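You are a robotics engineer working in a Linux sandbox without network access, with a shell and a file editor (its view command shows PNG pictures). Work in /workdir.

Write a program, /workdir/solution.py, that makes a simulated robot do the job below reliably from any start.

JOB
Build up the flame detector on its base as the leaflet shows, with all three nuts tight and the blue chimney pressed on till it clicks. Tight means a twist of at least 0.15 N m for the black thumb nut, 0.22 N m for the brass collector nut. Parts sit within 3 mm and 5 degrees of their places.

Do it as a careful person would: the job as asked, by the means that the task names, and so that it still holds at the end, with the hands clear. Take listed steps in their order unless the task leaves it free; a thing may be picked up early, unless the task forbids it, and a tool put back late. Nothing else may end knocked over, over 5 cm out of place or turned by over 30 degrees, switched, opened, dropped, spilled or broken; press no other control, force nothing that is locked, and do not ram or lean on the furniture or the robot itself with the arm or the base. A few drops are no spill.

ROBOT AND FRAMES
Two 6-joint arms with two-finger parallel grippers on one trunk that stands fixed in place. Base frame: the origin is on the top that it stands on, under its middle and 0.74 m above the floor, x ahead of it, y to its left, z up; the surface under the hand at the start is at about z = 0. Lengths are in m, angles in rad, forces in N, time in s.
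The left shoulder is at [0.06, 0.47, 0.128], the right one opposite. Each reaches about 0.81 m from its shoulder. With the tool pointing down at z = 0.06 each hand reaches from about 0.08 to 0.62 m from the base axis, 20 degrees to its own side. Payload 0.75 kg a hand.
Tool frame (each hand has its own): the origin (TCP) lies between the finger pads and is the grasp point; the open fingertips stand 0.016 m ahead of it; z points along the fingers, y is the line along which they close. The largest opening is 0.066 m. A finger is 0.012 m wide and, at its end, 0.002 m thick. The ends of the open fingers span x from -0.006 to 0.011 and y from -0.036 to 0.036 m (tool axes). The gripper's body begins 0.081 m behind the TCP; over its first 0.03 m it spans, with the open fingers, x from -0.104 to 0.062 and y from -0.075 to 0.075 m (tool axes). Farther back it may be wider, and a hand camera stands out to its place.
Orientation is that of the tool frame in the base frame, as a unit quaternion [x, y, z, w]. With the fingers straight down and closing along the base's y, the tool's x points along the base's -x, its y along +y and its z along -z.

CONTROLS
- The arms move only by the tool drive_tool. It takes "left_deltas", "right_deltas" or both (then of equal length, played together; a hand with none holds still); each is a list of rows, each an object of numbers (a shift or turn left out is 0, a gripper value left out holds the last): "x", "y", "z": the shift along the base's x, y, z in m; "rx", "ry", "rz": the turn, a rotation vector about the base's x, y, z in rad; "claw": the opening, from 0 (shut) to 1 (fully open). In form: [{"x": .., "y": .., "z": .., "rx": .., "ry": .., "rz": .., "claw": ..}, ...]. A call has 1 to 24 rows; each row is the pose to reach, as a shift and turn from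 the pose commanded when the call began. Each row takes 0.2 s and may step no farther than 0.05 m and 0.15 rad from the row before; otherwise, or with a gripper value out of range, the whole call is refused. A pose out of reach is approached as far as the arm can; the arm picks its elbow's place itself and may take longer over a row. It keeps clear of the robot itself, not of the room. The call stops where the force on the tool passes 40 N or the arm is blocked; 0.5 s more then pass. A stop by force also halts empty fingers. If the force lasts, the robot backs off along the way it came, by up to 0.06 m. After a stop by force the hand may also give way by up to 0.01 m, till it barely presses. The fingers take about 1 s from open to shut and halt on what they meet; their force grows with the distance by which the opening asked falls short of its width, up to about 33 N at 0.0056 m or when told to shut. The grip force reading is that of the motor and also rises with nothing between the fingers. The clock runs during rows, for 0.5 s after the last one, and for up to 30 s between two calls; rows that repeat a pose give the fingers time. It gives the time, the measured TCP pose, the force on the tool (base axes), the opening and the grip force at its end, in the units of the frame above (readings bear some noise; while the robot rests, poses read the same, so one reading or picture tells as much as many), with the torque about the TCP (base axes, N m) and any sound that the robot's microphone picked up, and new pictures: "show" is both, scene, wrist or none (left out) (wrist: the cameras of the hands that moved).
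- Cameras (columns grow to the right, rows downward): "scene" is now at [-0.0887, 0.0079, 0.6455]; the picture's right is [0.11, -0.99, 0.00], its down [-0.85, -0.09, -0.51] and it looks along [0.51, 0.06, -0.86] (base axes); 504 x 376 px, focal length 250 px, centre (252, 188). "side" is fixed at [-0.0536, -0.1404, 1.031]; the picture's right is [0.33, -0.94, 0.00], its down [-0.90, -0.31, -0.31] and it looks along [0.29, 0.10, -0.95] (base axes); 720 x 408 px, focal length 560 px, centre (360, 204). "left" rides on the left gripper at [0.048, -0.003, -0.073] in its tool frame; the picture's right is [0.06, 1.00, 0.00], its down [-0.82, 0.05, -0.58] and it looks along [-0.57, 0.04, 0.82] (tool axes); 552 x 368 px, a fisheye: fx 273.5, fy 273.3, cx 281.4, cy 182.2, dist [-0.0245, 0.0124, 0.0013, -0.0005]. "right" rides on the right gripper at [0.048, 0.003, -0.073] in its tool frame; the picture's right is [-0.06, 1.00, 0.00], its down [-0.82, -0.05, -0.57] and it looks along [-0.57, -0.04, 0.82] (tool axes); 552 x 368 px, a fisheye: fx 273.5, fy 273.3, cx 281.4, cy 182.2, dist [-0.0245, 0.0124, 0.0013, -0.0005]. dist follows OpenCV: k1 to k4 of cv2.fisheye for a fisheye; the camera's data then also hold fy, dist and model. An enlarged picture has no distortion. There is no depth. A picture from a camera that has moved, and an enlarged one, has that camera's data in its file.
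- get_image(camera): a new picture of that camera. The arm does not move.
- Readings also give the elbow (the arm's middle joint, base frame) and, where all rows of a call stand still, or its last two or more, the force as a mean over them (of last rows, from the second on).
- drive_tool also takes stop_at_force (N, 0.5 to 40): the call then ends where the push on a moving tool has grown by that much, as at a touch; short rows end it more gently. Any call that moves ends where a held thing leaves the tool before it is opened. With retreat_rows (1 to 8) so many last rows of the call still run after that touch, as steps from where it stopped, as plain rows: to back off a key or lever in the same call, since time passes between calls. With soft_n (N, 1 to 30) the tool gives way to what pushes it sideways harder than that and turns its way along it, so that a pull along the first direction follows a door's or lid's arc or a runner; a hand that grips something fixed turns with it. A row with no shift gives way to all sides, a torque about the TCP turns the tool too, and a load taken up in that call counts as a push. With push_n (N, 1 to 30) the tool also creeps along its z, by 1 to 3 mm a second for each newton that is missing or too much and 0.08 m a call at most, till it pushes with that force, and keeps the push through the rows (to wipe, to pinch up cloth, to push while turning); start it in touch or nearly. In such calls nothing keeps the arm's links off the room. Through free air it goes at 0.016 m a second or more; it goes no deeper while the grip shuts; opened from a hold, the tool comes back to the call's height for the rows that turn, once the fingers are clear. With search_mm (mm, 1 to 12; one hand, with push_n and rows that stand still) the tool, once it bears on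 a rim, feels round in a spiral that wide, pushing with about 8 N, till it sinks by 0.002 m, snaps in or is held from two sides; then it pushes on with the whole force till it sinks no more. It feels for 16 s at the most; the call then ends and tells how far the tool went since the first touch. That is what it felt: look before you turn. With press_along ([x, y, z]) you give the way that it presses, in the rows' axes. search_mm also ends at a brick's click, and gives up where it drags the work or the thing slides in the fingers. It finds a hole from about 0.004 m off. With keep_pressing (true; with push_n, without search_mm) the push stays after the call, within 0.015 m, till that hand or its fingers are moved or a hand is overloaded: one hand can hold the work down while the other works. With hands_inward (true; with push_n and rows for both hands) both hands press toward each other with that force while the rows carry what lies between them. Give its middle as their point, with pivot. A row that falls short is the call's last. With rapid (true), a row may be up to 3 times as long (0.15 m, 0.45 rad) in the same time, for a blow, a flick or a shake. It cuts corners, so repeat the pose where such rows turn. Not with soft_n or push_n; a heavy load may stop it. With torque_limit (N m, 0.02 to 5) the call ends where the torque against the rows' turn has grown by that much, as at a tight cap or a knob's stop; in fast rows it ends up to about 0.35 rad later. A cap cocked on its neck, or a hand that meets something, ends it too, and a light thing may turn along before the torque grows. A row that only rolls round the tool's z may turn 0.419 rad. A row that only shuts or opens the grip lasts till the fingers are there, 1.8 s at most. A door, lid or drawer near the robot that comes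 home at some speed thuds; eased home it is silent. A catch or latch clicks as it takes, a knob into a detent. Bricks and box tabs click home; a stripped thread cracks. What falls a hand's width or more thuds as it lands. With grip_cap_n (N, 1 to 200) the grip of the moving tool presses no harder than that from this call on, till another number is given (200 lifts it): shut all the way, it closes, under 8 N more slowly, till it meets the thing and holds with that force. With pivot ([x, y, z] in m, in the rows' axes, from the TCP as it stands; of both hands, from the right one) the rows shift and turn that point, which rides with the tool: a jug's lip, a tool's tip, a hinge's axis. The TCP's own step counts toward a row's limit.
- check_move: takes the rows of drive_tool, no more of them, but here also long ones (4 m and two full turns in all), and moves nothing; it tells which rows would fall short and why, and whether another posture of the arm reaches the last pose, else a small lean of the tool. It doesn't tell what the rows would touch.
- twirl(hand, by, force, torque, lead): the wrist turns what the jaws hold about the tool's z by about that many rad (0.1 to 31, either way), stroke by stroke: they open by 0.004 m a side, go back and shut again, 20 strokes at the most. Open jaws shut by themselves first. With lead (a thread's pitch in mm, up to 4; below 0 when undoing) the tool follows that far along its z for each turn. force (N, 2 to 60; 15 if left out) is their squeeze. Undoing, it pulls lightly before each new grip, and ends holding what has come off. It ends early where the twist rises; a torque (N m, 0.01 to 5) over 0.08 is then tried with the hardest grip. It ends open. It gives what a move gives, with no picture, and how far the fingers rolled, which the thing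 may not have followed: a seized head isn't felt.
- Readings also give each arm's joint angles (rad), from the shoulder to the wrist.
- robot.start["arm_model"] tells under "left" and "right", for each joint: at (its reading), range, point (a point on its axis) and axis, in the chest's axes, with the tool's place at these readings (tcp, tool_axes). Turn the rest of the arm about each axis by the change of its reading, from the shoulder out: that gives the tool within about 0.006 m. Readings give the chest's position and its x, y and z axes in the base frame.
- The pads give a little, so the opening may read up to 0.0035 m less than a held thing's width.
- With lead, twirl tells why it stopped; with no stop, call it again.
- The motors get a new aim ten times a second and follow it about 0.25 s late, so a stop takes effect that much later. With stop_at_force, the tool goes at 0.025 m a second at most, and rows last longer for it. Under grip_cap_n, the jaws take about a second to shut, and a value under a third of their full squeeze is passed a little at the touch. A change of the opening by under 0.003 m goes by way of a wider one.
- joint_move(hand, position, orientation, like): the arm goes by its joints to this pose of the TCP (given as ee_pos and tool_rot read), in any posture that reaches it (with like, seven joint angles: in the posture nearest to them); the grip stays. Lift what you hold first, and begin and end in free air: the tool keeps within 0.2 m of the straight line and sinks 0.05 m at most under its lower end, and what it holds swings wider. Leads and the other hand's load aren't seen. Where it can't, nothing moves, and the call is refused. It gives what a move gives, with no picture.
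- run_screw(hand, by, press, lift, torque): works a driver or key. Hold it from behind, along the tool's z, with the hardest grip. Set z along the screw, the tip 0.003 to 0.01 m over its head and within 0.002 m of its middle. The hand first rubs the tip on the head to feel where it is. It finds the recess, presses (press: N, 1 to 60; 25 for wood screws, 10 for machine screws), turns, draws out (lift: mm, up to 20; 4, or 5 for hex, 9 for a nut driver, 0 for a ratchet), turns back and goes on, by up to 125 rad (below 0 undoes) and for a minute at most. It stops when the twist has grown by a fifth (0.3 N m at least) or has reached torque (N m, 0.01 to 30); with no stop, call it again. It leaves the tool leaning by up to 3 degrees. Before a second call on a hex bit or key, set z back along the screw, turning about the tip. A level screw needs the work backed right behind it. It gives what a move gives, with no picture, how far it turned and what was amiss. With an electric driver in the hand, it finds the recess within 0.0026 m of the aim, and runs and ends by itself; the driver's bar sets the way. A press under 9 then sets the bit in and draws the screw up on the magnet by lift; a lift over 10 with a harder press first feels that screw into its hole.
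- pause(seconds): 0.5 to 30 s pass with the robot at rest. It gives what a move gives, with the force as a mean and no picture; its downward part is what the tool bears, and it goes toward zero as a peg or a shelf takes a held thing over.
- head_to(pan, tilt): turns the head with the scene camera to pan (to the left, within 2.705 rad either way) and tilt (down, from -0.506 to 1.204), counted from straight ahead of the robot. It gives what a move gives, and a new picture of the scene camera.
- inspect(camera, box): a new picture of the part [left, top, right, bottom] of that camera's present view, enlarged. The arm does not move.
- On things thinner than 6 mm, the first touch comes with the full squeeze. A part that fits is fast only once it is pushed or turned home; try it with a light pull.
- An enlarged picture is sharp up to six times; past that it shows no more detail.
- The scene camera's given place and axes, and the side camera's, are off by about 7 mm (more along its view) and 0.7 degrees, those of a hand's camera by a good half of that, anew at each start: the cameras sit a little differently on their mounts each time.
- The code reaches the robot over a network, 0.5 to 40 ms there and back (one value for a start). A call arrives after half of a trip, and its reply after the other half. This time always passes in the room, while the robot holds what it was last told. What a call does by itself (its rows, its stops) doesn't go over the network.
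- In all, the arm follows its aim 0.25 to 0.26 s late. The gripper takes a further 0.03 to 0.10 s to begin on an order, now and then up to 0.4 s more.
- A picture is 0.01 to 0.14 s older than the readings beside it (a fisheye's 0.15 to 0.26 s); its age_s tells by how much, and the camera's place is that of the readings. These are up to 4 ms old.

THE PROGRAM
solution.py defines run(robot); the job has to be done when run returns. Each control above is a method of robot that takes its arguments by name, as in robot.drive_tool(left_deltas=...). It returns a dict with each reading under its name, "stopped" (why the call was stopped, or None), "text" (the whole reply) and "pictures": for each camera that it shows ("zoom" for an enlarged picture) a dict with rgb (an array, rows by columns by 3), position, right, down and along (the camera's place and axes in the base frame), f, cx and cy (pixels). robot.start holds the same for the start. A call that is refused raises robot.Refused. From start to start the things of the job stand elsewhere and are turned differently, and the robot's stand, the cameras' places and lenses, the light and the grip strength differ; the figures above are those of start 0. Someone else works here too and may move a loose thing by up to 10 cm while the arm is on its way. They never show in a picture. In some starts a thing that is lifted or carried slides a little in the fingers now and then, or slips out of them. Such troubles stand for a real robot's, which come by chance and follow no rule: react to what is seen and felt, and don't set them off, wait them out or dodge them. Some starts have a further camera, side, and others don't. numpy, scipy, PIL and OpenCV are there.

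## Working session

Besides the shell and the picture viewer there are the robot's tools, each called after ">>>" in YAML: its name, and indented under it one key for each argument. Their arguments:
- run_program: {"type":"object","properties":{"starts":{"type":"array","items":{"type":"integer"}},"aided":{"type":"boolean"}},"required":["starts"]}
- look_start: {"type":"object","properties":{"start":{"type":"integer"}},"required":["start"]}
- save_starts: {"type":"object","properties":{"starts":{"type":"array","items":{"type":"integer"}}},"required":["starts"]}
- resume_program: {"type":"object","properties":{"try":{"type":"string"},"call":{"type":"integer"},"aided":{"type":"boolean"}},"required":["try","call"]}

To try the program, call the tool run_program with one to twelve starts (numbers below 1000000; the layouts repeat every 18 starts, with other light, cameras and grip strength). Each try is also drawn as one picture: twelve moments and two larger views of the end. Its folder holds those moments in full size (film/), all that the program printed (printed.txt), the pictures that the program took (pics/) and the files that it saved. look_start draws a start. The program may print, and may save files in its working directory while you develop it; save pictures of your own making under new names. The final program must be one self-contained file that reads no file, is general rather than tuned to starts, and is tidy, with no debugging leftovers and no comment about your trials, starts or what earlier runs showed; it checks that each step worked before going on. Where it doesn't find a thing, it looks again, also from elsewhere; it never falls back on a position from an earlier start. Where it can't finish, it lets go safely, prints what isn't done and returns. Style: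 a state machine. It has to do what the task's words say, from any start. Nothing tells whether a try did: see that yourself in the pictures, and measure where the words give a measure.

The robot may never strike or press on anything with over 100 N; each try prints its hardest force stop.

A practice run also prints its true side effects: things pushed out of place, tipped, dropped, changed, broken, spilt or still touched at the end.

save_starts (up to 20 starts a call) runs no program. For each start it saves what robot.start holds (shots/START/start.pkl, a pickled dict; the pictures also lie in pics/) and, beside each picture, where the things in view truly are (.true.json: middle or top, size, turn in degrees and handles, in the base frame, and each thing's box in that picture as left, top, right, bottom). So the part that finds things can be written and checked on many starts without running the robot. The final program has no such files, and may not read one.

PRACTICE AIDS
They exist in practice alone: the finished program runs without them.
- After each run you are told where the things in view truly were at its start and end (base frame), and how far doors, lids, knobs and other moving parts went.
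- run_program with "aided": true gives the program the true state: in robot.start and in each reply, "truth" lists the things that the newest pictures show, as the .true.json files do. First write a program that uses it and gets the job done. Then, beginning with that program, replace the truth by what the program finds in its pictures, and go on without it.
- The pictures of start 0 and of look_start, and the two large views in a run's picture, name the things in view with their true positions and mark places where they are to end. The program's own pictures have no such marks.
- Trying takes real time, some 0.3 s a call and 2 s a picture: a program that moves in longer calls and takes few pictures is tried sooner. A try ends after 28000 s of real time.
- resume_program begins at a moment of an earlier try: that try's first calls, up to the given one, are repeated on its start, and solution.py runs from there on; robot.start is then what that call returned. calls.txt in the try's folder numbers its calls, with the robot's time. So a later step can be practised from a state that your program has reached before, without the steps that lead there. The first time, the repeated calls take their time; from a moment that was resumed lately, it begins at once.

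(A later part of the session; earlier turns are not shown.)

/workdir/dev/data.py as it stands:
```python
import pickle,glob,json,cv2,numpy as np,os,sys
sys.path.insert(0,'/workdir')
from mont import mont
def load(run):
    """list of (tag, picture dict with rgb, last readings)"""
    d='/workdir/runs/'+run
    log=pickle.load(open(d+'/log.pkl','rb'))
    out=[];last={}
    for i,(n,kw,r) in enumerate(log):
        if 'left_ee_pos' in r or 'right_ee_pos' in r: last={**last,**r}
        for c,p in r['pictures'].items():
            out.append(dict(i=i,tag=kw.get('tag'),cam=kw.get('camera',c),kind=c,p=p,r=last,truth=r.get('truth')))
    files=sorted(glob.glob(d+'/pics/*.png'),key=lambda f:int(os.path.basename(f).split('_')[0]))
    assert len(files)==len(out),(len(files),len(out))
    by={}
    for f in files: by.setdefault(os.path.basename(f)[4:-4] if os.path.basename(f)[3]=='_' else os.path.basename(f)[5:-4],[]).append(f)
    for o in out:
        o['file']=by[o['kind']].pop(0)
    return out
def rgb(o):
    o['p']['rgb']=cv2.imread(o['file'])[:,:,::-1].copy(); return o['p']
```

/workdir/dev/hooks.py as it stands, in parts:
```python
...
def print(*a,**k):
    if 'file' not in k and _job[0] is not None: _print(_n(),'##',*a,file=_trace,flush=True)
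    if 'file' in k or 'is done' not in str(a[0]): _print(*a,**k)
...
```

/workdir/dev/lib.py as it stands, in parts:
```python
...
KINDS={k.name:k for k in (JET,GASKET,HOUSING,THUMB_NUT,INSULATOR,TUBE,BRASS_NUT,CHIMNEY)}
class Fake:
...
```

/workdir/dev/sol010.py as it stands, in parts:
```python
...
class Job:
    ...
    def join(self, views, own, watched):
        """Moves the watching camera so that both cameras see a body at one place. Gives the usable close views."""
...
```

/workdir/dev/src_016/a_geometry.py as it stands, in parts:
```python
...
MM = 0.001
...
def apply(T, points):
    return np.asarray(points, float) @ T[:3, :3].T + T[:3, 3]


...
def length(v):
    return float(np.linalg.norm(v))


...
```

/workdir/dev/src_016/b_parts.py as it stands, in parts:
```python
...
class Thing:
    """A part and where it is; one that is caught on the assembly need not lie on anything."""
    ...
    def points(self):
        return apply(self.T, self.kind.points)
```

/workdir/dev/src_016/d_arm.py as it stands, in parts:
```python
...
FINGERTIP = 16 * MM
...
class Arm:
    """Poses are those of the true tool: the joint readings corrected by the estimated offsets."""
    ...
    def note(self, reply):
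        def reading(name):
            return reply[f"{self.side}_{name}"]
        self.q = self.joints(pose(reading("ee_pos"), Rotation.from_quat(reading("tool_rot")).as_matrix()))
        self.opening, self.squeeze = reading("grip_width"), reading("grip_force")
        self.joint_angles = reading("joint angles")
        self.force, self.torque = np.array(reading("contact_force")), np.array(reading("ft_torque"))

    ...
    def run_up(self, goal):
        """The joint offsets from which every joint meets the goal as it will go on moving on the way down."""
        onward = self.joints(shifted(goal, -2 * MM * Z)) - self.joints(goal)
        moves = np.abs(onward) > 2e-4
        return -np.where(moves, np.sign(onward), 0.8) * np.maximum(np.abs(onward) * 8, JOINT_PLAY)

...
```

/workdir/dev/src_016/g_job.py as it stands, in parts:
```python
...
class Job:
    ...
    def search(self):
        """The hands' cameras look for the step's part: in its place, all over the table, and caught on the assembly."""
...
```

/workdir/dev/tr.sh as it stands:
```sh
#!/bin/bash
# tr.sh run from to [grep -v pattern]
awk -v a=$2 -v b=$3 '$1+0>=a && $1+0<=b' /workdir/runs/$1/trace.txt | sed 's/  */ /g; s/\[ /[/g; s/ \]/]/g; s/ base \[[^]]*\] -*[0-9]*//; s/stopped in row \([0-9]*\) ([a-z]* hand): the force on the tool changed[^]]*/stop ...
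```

```bash
cd /workdir && cat > dev/calls.py <<'E'
"""calls.py run from to [rows] : the drives of a run"""
import pickle,sys,numpy as np
np.set_printoptions(precision=3,suppress=True,linewidth=200)
L=pickle.load(open(f'/workdir/runs/{sys.argv[1]}/log.pkl','rb'))
for i in range(int(sys.argv[2]),int(sys.argv[3])+1):
    n,k,r=L[i]
    if n=='inspect': continue
    side='left' if 'left_deltas' in k or k.get('hand')=='left' else 'right'
    ex=[l[:170] for l in r.get('text','').split('\n') if l.strip() and not l.startswith(('left_','right_','chest','head','t:','left joints','right joints','stops so'))]
    print(i,n,side,len(k.get(side+'_deltas',[])),r.get('t'),r.get(side+'_ee_pos'),r.get(side+'_joint angles'),r.get(side+'_contact_force'),ex)
    if len(sys.argv)>4 and str(i) in sys.argv[4:]:
        for row in k[side+'_deltas']: print('    ',np.array(list(row.values())))
E
python3 dev/calls.py 016_start26 392 407 395 394
```

```text
392 drive_tool right 6 820.3 [0.1861, -0.3796, 0.0827] [0.527, -0.466, 0.0, 2.532, 0.08, 1.216, 0.538] [0.4, 1.8, -3.2] []
394 drive_tool right 5 822.1 [0.1941, -0.3205, 0.1428] [0.757, -0.435, 0.0, 2.29, 0.086, 1.367, 0.96] [-2.3, -1.8, -1.7] []
     [-0.    -0.     0.025 -0.    -0.    -0.003]
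     [-0.    -0.     0.05  -0.001 -0.001 -0.005]
     [-0.    -0.     0.05  -0.001 -0.001 -0.005]
     [ 0.004  0.03   0.054 -0.004 -0.02  -0.093]
     [ 0.008  0.061  0.058 -0.005 -0.037 -0.181]
395 drive_tool right 22 827.0 [0.2637, 0.0673, 0.1619] [1.187, 0.73, 0.0, 0.686, 0.063, 1.557, 2.583] [7.3, 7.9, 1.6] []
     [ 0.005  0.032  0.002  0.011 -0.009 -0.091]
     [ 0.009  0.062  0.007  0.016 -0.021 -0.179]
     [ 0.013  0.092  0.011  0.022 -0.031 -0.267]
     [ 0.017  0.121  0.015  0.03  -0.039 -0.356]
     [ 0.021  0.151  0.019  0.039 -0.043 -0.444]
     [ 0.025  0.181  0.023  0.05  -0.044 -0.533]
     [ 0.029  0.21   0.027  0.061 -0.042 -0.622]
     [ 0.033  0.24   0.031  0.073 -0.037 -0.711]
     [ 0.038  0.269  0.035  0.085 -0.027 -0.799]
     [ 0.042  0.298  0.039  0.097 -0.014 -0.888]
     [ 0.046  0.328  0.043  0.108  0.003 -0.977]
     [ 0.05   0.357  0.047  0.118  0.023 -1.065]
     [ 0.054  0.386  0.051  0.126  0.048 -1.154]
     [ 0.054  0.386  0.051  0.126  0.048 -1.154]
     [ 0.068  0.382  0.033  0.095  0.023 -1.198]
     [ 0.068  0.382  0.033  0.095  0.023 -1.198]
     [ 0.064  0.383  0.034  0.104  0.03  -1.184]
     [ 0.06   0.385  0.035  0.113  0.038 -1.17 ]
     [ 0.056  0.385  0.036  0.121  0.044 -1.159]
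     [ 0.054  0.386  0.036  0.126  0.048 -1.153]
     [ 0.054  0.386  0.036  0.126  0.048 -1.153]
     [ 0.054  0.386  0.036  0.126  0.048 -1.153]
400 drive_tool right 8 833.6 [0.2528, 0.0651, 0.179] [1.194, 0.661, 0.0, 0.756, 0.091, 1.518, 2.602] [4.7, 6.8, 4.9] []
401 drive_tool right 8 835.7 [0.2565, 0.0644, 0.1741] [1.19, 0.672, 0.0, 0.752, 0.082, 1.52, 2.597] [7.8, 8.5, 5.6] []
402 drive_tool right 8 837.8 [0.2256, 0.0735, 0.1631] [1.239, 0.686, 0.0, 0.761, 0.103, 1.522, 2.601] [1.4, 3.3, -0.1] []
403 drive_tool right 9 840.2 [0.2497, 0.0671, 0.1729] [1.199, 0.668, 0.0, 0.763, 0.094, 1.51, 2.599] [3.2, 10.8, 2.4] []
```

```bash
cd /workdir && cat > dev/hov.py <<'E'
"""hov.py run...: where the part is at the first look over its place"""
import sys,re
clear=[48,68,68,56,56,94,102,129.5,129.5,129.5]; place={3:(8,-48),4:(8,48)}
rows={}
for run in sys.argv[1:]:
    st=None
    for l in open(f'/workdir/runs/{run}/trace.txt'):
        m=re.search(r'== (\w+) (\d+)',l)
        if m: prev,st=st,(m[1],int(m[2]))
        m=re.search(r' obs .*? p \[(.*?)\]',l)
        if m and st[0]=='HOVER' and prev[0]=='CARRY':
            p=list(map(float,m[1].split())); x,y=place.get(st[1],(0,0)); rows.setdefault(st[1],[]).append('%d(%d)'%(p[2]-clear[st[1]],((p[0]-x)**2+(p[1]-y)**2)**.5))
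for k,v in sorted(rows.items()): print(k,' '.join(v))
E
python3 dev/hov.py 016_start{24,25,26,27,31,32,33,34,35} 014_start{20,23,28,29,34} 013_start{0,1,3,4,12,13}; W=170 dev/tr.sh 016_start31 110 137 'parts'; W=170 dev/tr.sh 016_start31 272 322 'parts';
```

```text
0 28(5) 18(7) 18(5) 21(3) 19(4) 18(5) 25(4) 17(3) 17(5) 27(4) 12(1) 32(4) 36(5) 16(2) 36(6) 22(6) 16(5) 32(4) 23(4) 20(4)
1 18(3) 22(6) 17(4) 16(4) 18(4) 17(3) 18(3) 19(6) 16(4) 16(4) 18(6) 18(5) 18(7) 16(6) 11(4) 17(7) 17(3) 16(6) 18(3) 18(5)
2 22(4) 18(2) 16(4) 16(5) 13(6) 19(1) 26(7) 17(4) 23(6) 14(3) 16(8) 20(4) 21(20) 19(7) 15(6) 25(3) 20(2) 18(3) 19(5) 16(4) 16(3)
3 19(7) 26(5) 31(2) 32(6) 32(4) 15(1) 20(3) 21(6) 34(5) 33(4) 14(2) 23(5) 19(5) 22(6) 16(6) 18(6) 14(2) 19(6) 26(4) 31(8)
4 29(5) 24(1) 37(4) 26(4) 16(1) 30(5) 16(1) 15(3) 25(2) 38(5) 29(7) 28(5) 28(2) 14(3) 61(9) 15(3) 13(5) 23(5) 32(7) 26(2)
5 20(6) 14(2) 13(4) 18(5) 13(3) 35(7) 19(5) 16(5) 12(1) 12(4) 21(4) 19(6) 15(3) 17(8) 14(3) 26(6) 16(3) 14(2) 13(5) 10(6)
6 0(2) 14(4) -7(15) -3(10) 14(2) 22(3) -5(15) -2(8) 0(6) 28(6) 21(8) 31(6) 34(7) 16(5) 22(3) 32(6) 22(10) 28(7) 28(5) 12(7) 35(6) 0(6) -1(15)
7 1(5) 14(2) 1(3) 17(5) 0(6) 10(10) 21(4) 0(7) 0(6) 0(5) 35(6) 0(4) 0(5) 0(9) 7(1) 19(6) 0(8) 0(8) 0(5) 0(3)
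8 -1(3) -3(5) 14(6) 5(5) 22(5) -1(5) 15(0) 36(8) 8(7) 0(5) 21(6) 3(0) 36(5) 27(5) -1(6) 32(8) 16(6) 1(8) 0(11) -1(4)
9 15(2) 36(6) 0(6) 14(9) 11(9) 17(4) 17(3) 0(8) 35(6) 3(8) 18(6) 18(4) 2(4) 0(7) 13(10) 18(6) 0(7) 0(6) 7(3) 11(9)
110 placed [0.68, 0.72, (0.66, 0.81)] p [0.2 0.9 40.5] tilt 0.1 yaw -0.3 TRUE [0 1 40] yaw 0 tilt 0
110 ## Step 2 is done: the red gasket is in its place.
110 == CHOOSE 2 left t 211.6
110 plan 0.3 left lean 0 tool [0.03, -0.0, -1.0] open 45 cpu 0.2
112 exam detector housing True 0.43 mid [343.4 334.4 30.1] tilt 6 moved [2 -1.5 -7.5] err [2.4 0.4 -5.9] tilt 0
112 == PICK 2 left t 217.8
112 plan 0.1 left lean 0 tool [0.0, -0.0, -1.0] open 45 cpu 0.2
116 exam detector housing True 0.65 mid [341.5 335.1 36.3] tilt 1 moved [-0.2 -0.5 0.2] err [0.5 1.1 0.3] tilt 0
117 settle calls 1 miss [0.1 -0.2 -0.8] [-0.2 0.3 -0.4]
118 push [0.1 0 -22.8] went [0.4 0.2 -24.5] F [0.2 0.2 1.9] w 44.8 TRUE [86 274 6] yaw 267 tilt 0
120 rise 25 went [-2.2 2.1 25] w 28.5
120 == CARRY 2 left t 238.8
121 in hand 0.64 held [1.6 -0.1 5.4] axis [0.5 -0.2] change [-0.1 0.1 -0.8] [-0.2 -0.3 -0.1] w 28.5
121 == HOVER 2 left t 238.8
122 STOPPED drive_tool stopped in row 7 (left hand): the held thing left the tool; the commanded pose is now the measured one
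122 ## Step 3: the part slipped out of the fingers.
122 == RECOVER 2 left t 241.4
124 rise 40 went [-0.2 2.3 42.7] w 7.7
124 == SURVEY 2 left t 244.6
137 == CHOOSE 2 left t 257.7
137 plan 0.3 left lean 0 tool [0.03, -0.0, -1.0] open 45 cpu 0.3
272 placed [0.54, 0.59, (0.56, 0.62)] p [8 -48.5 47.9] tilt 0.2 yaw 0.1 TRUE [8 -48 48] yaw 130 tilt 0
272 ## Step 4 is done: the black thumb nut is in its place.
272 == CHOOSE 4 left t 565.4
272 plan 10.5 right lean 110 tool [0.01, 0.33, -0.94] open 37 cpu 22.8
275 exam black thumb nut True 0.51 mid [305.8 -60.5 12.4] tilt 90 moved [0.4 2.1 1.2] err [1.8 2.5 1.4] tilt 90
275 == PICK 4 right t 601.6
275 plan 22.7 right lean 75 tool [-0.49, -0.23, -0.84] open 31 cpu 0.6
278 exam black thumb nut True 0.47 mid [304.8 -61.4 12.4] tilt 91 moved [-0.9 -0.9 0] err [0.8 1.6 1.4] tilt 90
282 settle calls 4 miss [-1.2 -2.1 -3.4] [-0.6 0.4 -0.2]
283 push [-11.2 0.5 -19.5] went [-6 -3 -14.8] F [-5.6 -7.5 1.3] w 31.0 ['stop8] TRUE [49 -123 0] yaw 88 tilt 90
284 push [-3.4 0.2 -5.8] went [-0.5 -0.2 -1.9] F [-4.7 -4.7 0.7] w 31.0 ['stop6] TRUE [49 -123 0] yaw 88 tilt 90
284 ## Step 5: the fingers met something on their way to the black thumb nut.
284 == RECOVER 4 right t 623.7
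286 rise 40 went [1 -0.2 38] w 38.9
286 == SURVEY 4 right t 626.9
298 == CHOOSE 4 right t 639.2
298 plan 10.5 right lean 110 tool [0.01, 0.33, -0.95] open 37 cpu 20.3
301 exam black thumb nut True 0.51 mid [305.8 -60 12.3] tilt 89 moved [0.4 2.5 1.1] err [1.8 3 1.3] tilt 90
301 == PICK 4 right t 672.8
301 plan 10.4 left lean 75 tool [-0.01, -0.25, -0.97] open 37 cpu 28.0
307 exam black thumb nut True 0.55 mid [302 -60.2 10.2] tilt 90 moved [-3.8 -0.2 -2.1] err [-2 2.8 -0.8] tilt 90
311 settle calls 4 miss [-0.5 0.6 -0.8] [0 0.2 0]
312 push [0 0 -21.4] went [-0.5 -0.2 -21.7] F [-0.4 -1.6 2.7] w 37.1 TRUE [49 -123 0] yaw 88 tilt 90
314 rise 25 went [-0.8 2.5 18.8] w 20.4
314 == CARRY 4 left t 733.1
315 in hand 0.55 held [-0.2 0 10.4] axis [55.3 -0.4] change [-0.9 0.1 -1] [-0.1 0 -0.4] w 20.4
315 == HOVER 4 left t 733.1
315 == SET_DOWN 4 left t 733.1
318 push [0 0 -46.8] went [-1.2 0.6 -42.2] F [0 -2.9 3.7] w 20.4 ['stop22] TRUE [-81 -7 0] yaw 148 tilt 92
320 rise 37 went [1.6 1.7 39.2] w 29.4
321 == CHOOSE 4 left t 754.2
321 plan 6.0 left lean 60 tool [0.46, -0.27, -0.85] open 37 cpu 1.1
```

```bash
cd /workdir && W=170 dev/tr.sh 016_start31 468 542 'parts|rise'; echo; W=170 dev/tr.sh 016_start31 680 740 'parts|rise'
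```

```text
468 GUARD right hand would fall short: row 23, 24 (row 23: the arm would meet the robot's body; short by 0.013 m and 0.0 rad; no clear posture reaches the last wall 0.5
468 plan 0.8 right lean 12 tool [-0.2, 0.05, -0.98] open 27 cpu 0.3
471 exam collector tube True 0.50 mid [208.8 -396.8 34.8] tilt 1 moved [-0.5 0.4 -0.2] err [3.8 1.2 1.8] tilt 0
473 settle calls 2 miss [-0.2 -0.6 0.3] [-0.1 0.1 0]
474 push [0 -0.1 -25.3] went [1.1 0.5 -26] F [0.3 0.4 2.5] w 27.1 TRUE [-50 -459 -3.8] yaw -36 tilt 0
476 == CARRY 6 right t 1107.0
477 in hand 0.68 held [2.6 -0.1 7.1] axis [11.9 0.4] change [-0.4 -0.4 -0.3] [0.4 0 0.2] w 10.4
477 == HOVER 6 right t 1107.0
483 obs [0.56, 0.56, (0.49, 0.55)] p [15.9 0 96.1] tilt 2.8 yaw -60.9 change [-0.3 0.5 -0.1] [-0.5 -0.2 -0.2] TRUE [15 1 95.2] yaw 263 tilt 3
483 == INSERT 6 right t 1113.8
487 ## Step 7: the right hand does not get to its place.
487 == RECOVER 6 right t 1126.1
488 == SURVEY 6 right t 1127.6
500 == CARRY 6 right t 1140.5
501 in hand 0.55 held [2.6 -0.1 6.3] axis [31.1 0] change [-17.2 -0.1 -7.9] [0 -20.7 0] w 10.5
501 == HOVER 6 right t 1140.5
508 obs [0.55, 0.4, (0.42, 0.36)] p [8.3 3.2 99.9] tilt 3.4 yaw -165.6 change [0.1 1.1 0] [-0.7 0.2 -0.8] TRUE [13 5 98.2] yaw 169 tilt 4
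508 == INSERT 6 right t 1169.9
511 settle calls 3 miss [-1.7 0.3 0.5] [-0.1 -0.2 0]
515 obs [0.54, 0.47, (0.42, 0.32)] p [9.5 1.3 105.5] tilt 10.7 yaw -165.0 change [8.9 -1.1 4.6] [0.7 9.7 0.7] TRUE [6 -1 103.2] yaw 169 tilt 11
516 == HOVER 6 right t 1187.3
521 obs [0.56, 0.48, (0.49, 0.32)] p [-1.1 0.4 119.3] tilt 1.3 yaw -150.4 change [0 -0.1 0.3] [0.1 0.1 0.1] TRUE [1 1 118.2] yaw 183 tilt 1
521 == INSERT 6 right t 1190.7
524 settle calls 3 miss [-0.3 -0.9 0.4] [0.3 -0.1 -0.2]
528 obs [0.6, 0.5, (0.54, 0.28)] p [-0.3 1.5 104.7] tilt 1.6 yaw -150.0 change [0.1 0.5 -0.1] [-0.6 0.1 -0.5] TRUE [1 3 104.2] yaw 184 tilt 1
530 settle calls 2 miss [0 0.4 0.7] [-0.1 -0.1 -0.1]
531 push [-0.2 0 -41.3] went [-1.5 -0.8 -36.6] F [2.8 8 0] w 10.5 TRUE [0 -1 67.2] yaw 184 tilt 1
535 obs [0.55, 0.55, (0.5, 0.39)] p [-0.8 -0.8 67.6] tilt 1.2 yaw -149.8 change [0 0.1 0.2] [-0.2 0.2 -0.1] TRUE [0 -1 67.2] yaw 184 tilt 1
538 == CHECK 6 right t 1226.0
542 placed [0.58, 0.61, (0.56, 0.58)] p [0 -0.4 63.9] tilt 0.4 yaw 0.1 TRUE [0 -1 63.2] yaw 184 tilt 0
542 ## Step 7 is done: the collector tube is in its place.
542 == CHOOSE 7 right t 1226.0
542 plan 1.4 right lean 12 tool [-0.08, -0.19, -0.98] open 37 cpu 0.4

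681 == CARRY 9 right t 1533.3
682 in hand 0.78 held [2.2 -0.1 8.5] axis [-11.8 0] change [-0.7 -0.1 -1.1] [0 -0.1 0] w 18.8
682 == HOVER 9 right t 1533.3
687 obs [0.57, 0.56, (0.53, 0.66)] p [6.8 6.9 141.3] tilt 1.5 yaw -14.8 change [0 0 -0.1] [0 0 0] TRUE [7 7 141] yaw 52 tilt 1
687 == INSERT 9 right t 1538.0
689 settle calls 2 miss [-0.9 1 -0.3] [0.1 0 0]
693 obs [0.57, 0.58, (0.55, 0.65)] p [0.7 -1.2 133.2] tilt 0.6 yaw -14.8 change [0 -0.1 0.1] [0.1 0.1 0] TRUE [1 -1 133] yaw 52 tilt 0
694 settle calls 1 miss [-0.3 -0.1 1.1] [-0.5 0 0]
695 push [0 -0.2 -12.4] went [-0.6 -0.4 -10.3] F [5.2 10.2 2.4] w 18.8 TRUE [0 0 121] yaw 52 tilt 0
699 obs [0.58, 0.59, (0.58, 0.69)] p [-0.8 -0.4 121.1] tilt 0.8 yaw -14.8 change [0 0 -0.1] [0 0 0] TRUE [0 0 121] yaw 52 tilt 0
699 == PRESS 9 right t 1557.7
700 push [0 0 -5] went [0.5 0.4 -0.8] F [3.6 8.7 3.1] w 18.8 ['heard: snap'] TRUE [0 0 120] yaw 52 tilt 1
704 == CHECK 9 right t 1571.9
708 placed [0.59, 0.57, (0.53, 0.56)] p [-1.1 -1 123.7] tilt 0.5 yaw 0.0 TRUE [0 0 120] yaw 52 tilt 0
708 == PRESS 9 right t 1571.9
714 placed [0.56, 0.61, (0.56, 0.74)] p [-0.3 -0.2 120] tilt 0.3 yaw 0.1 TRUE [0 0 120] yaw 52 tilt 0
718 settle calls 3 miss [0.2 0 0.8] [-0.2 0.1 -0.3]
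719 push [0 0 -21.2] went [0.3 1.1 -22] F [0.2 -1.6 2.5] w 29.0 TRUE [0 0 120] yaw 52 tilt 0
721 push [0 0 -5] went [0.1 0 -0.1] F [-0.4 1.3 13.1] w 18.6 TRUE [0 0 120] yaw 51 tilt 0
722 push [0 0 -5] went [0.1 0.1 -0.2] F [-1.6 2.1 16] w 18.6 TRUE [0 0 120] yaw 51 tilt 0
723 push [0 0 -5] went [0.2 -0.4 -1.7] F [-1.3 2.3 16.9] w 18.7 TRUE [0 0 120] yaw 50 tilt 0
724 push [0 0 -5] went [0.6 -0.9 -3.8] F [-0.4 1.6 20.1] w 18.6 TRUE [0 1 120] yaw 47 tilt 0
725 push [0 0 -5] went [0 -0.1 0] F [-3 4.4 28.1] w 18.6 TRUE [0 1 120] yaw 47 tilt 0
726 push [0 0 -5] went [-0.1 0.1 -0.1] F [-3.8 5.5 34.7] w 18.6 TRUE [0 1 120] yaw 47 tilt 0
730 == CHECK 9 left t 1624.1
734 placed [0.6, 0.62, (0.56, 0.74)] p [-0.3 0 120] tilt 0.2 yaw 0.1 TRUE [0 0 120] yaw 47 tilt 0
734 ## Step 10 is done: the blue chimney is in its place.
734 == FINISH 10 left t 1624.1
737 ## The flame detector is built up.
737 ## calls 738 wall 2985 cpu 409
```

```bash
cd /workdir && cat > /tmp/arr.py <<'E'
exec(open('/workdir/dev/h.py').read())
import collections
out=collections.defaultdict(list); pk=[]
for run in sys.argv[1:]:
    L=pickle.load(open(f'/workdir/runs/{run}/log.pkl','rb')); S=pickle.load(open(f'/workdir/runs/{run}/states.pkl','rb'))
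    arms={s:Arm(Fake(0),s) for s in('left','right')}; last=L[0][2]
    for i,(n,k,r) in enumerate(L):
        if n=='drive_tool' and 't' in r and 'stop_at_force' not in k and 'grip_cap_n' not in k and not r['stopped'] and 'out of reach' not in r['text']:
            s='left' if 'left_deltas' in k else 'right'; rows=k[s+'_deltas']; a=arms[s]
            if len(rows)>=7 and all(abs(rows[-1][c]-rows[-3][c])<1e-9 for c in 'xyz'):
                a.note(r); T=a.tool; err=np.array(r[s+'_ee_pos'])-last[s+'_ee_pos']-[rows[-1][c] for c in 'xyz']
                reach=length((T[:3,3]-a.shoulder)[:2]); low=a.run_up(T)[1]>0
                out[bool(low),round(reach,1)].append(err[2]/MM)
        if 't' in r and 'left_ee_pos' in r: last=r
    for st in S:
        if st['what']=='examine0':
            a=arms[st['side']]; a.__dict__.update(st['arms'][st['side']=='right']); t=Thing(KINDS[st['thing'][0]],st['thing'][1])
            pk.append((apply(a.tool,FINGERTIP*Z)[2]-t.points[:,2].max())/MM)
for k,v in sorted(out.items()): print('low' if k[0] else 'high',k[1],len(v),np.percentile(v,[0,2,10,50,90,100]))
print('fingertips over part at arrival',np.percentile(pk,[0,2,10,50,90,100]))
E
python3 /tmp/arr.py 016_start{24,25,26,27,31,32,33,34,35}
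```

```text
high 0.1 8 [-0.2 -0.1 -0.   3.9  7.7  8.3]
high 0.2 146 [-2.2 -1.2 -0.6  1.3  4.8 21.5]
high 0.3 124 [-2.  -1.1 -0.6  1.1  9.6 21.1]
high 0.4 193 [-3.2 -2.5 -1.   0.5 14.3 26.6]
high 0.5 547 [-5.7 -2.8 -1.2  0.5 16.3 22.2]
high 0.6 100 [-3.8 -2.9 -1.7  0.4  3.9 22.3]
low 0.2 46 [ 3.2  3.9  4.4  7.2 12.4 15.9]
low 0.5 29 [-15.1 -14.3  -9.    3.3  17.6  22.7]
low 0.6 106 [-19.6 -16.8 -12.5  -0.2   2.8  17. ]
fingertips over part at arrival [ 5.3 11.9 13.2 14.5 19.4 27. ]
```

```bash
cd /workdir && wc -l src/* && cat dev/build.sh
```

```text
   305 src/a_geometry.py
   158 src/b_parts.py
   294 src/c_vision.py
   249 src/d_arm.py
   347 src/e_plan.py
   233 src/f_scene.py
   625 src/g_job.py
  2211 total
#!/bin/bash
# build.sh [extras...] : src + extras + trace hooks + recorder
cd /workdir; cat src/[a-g]_*.py "$@" dev/hooks.py dev/record.py > solution.py; python3 -m py_compile solution.py && wc -l solution.py
```

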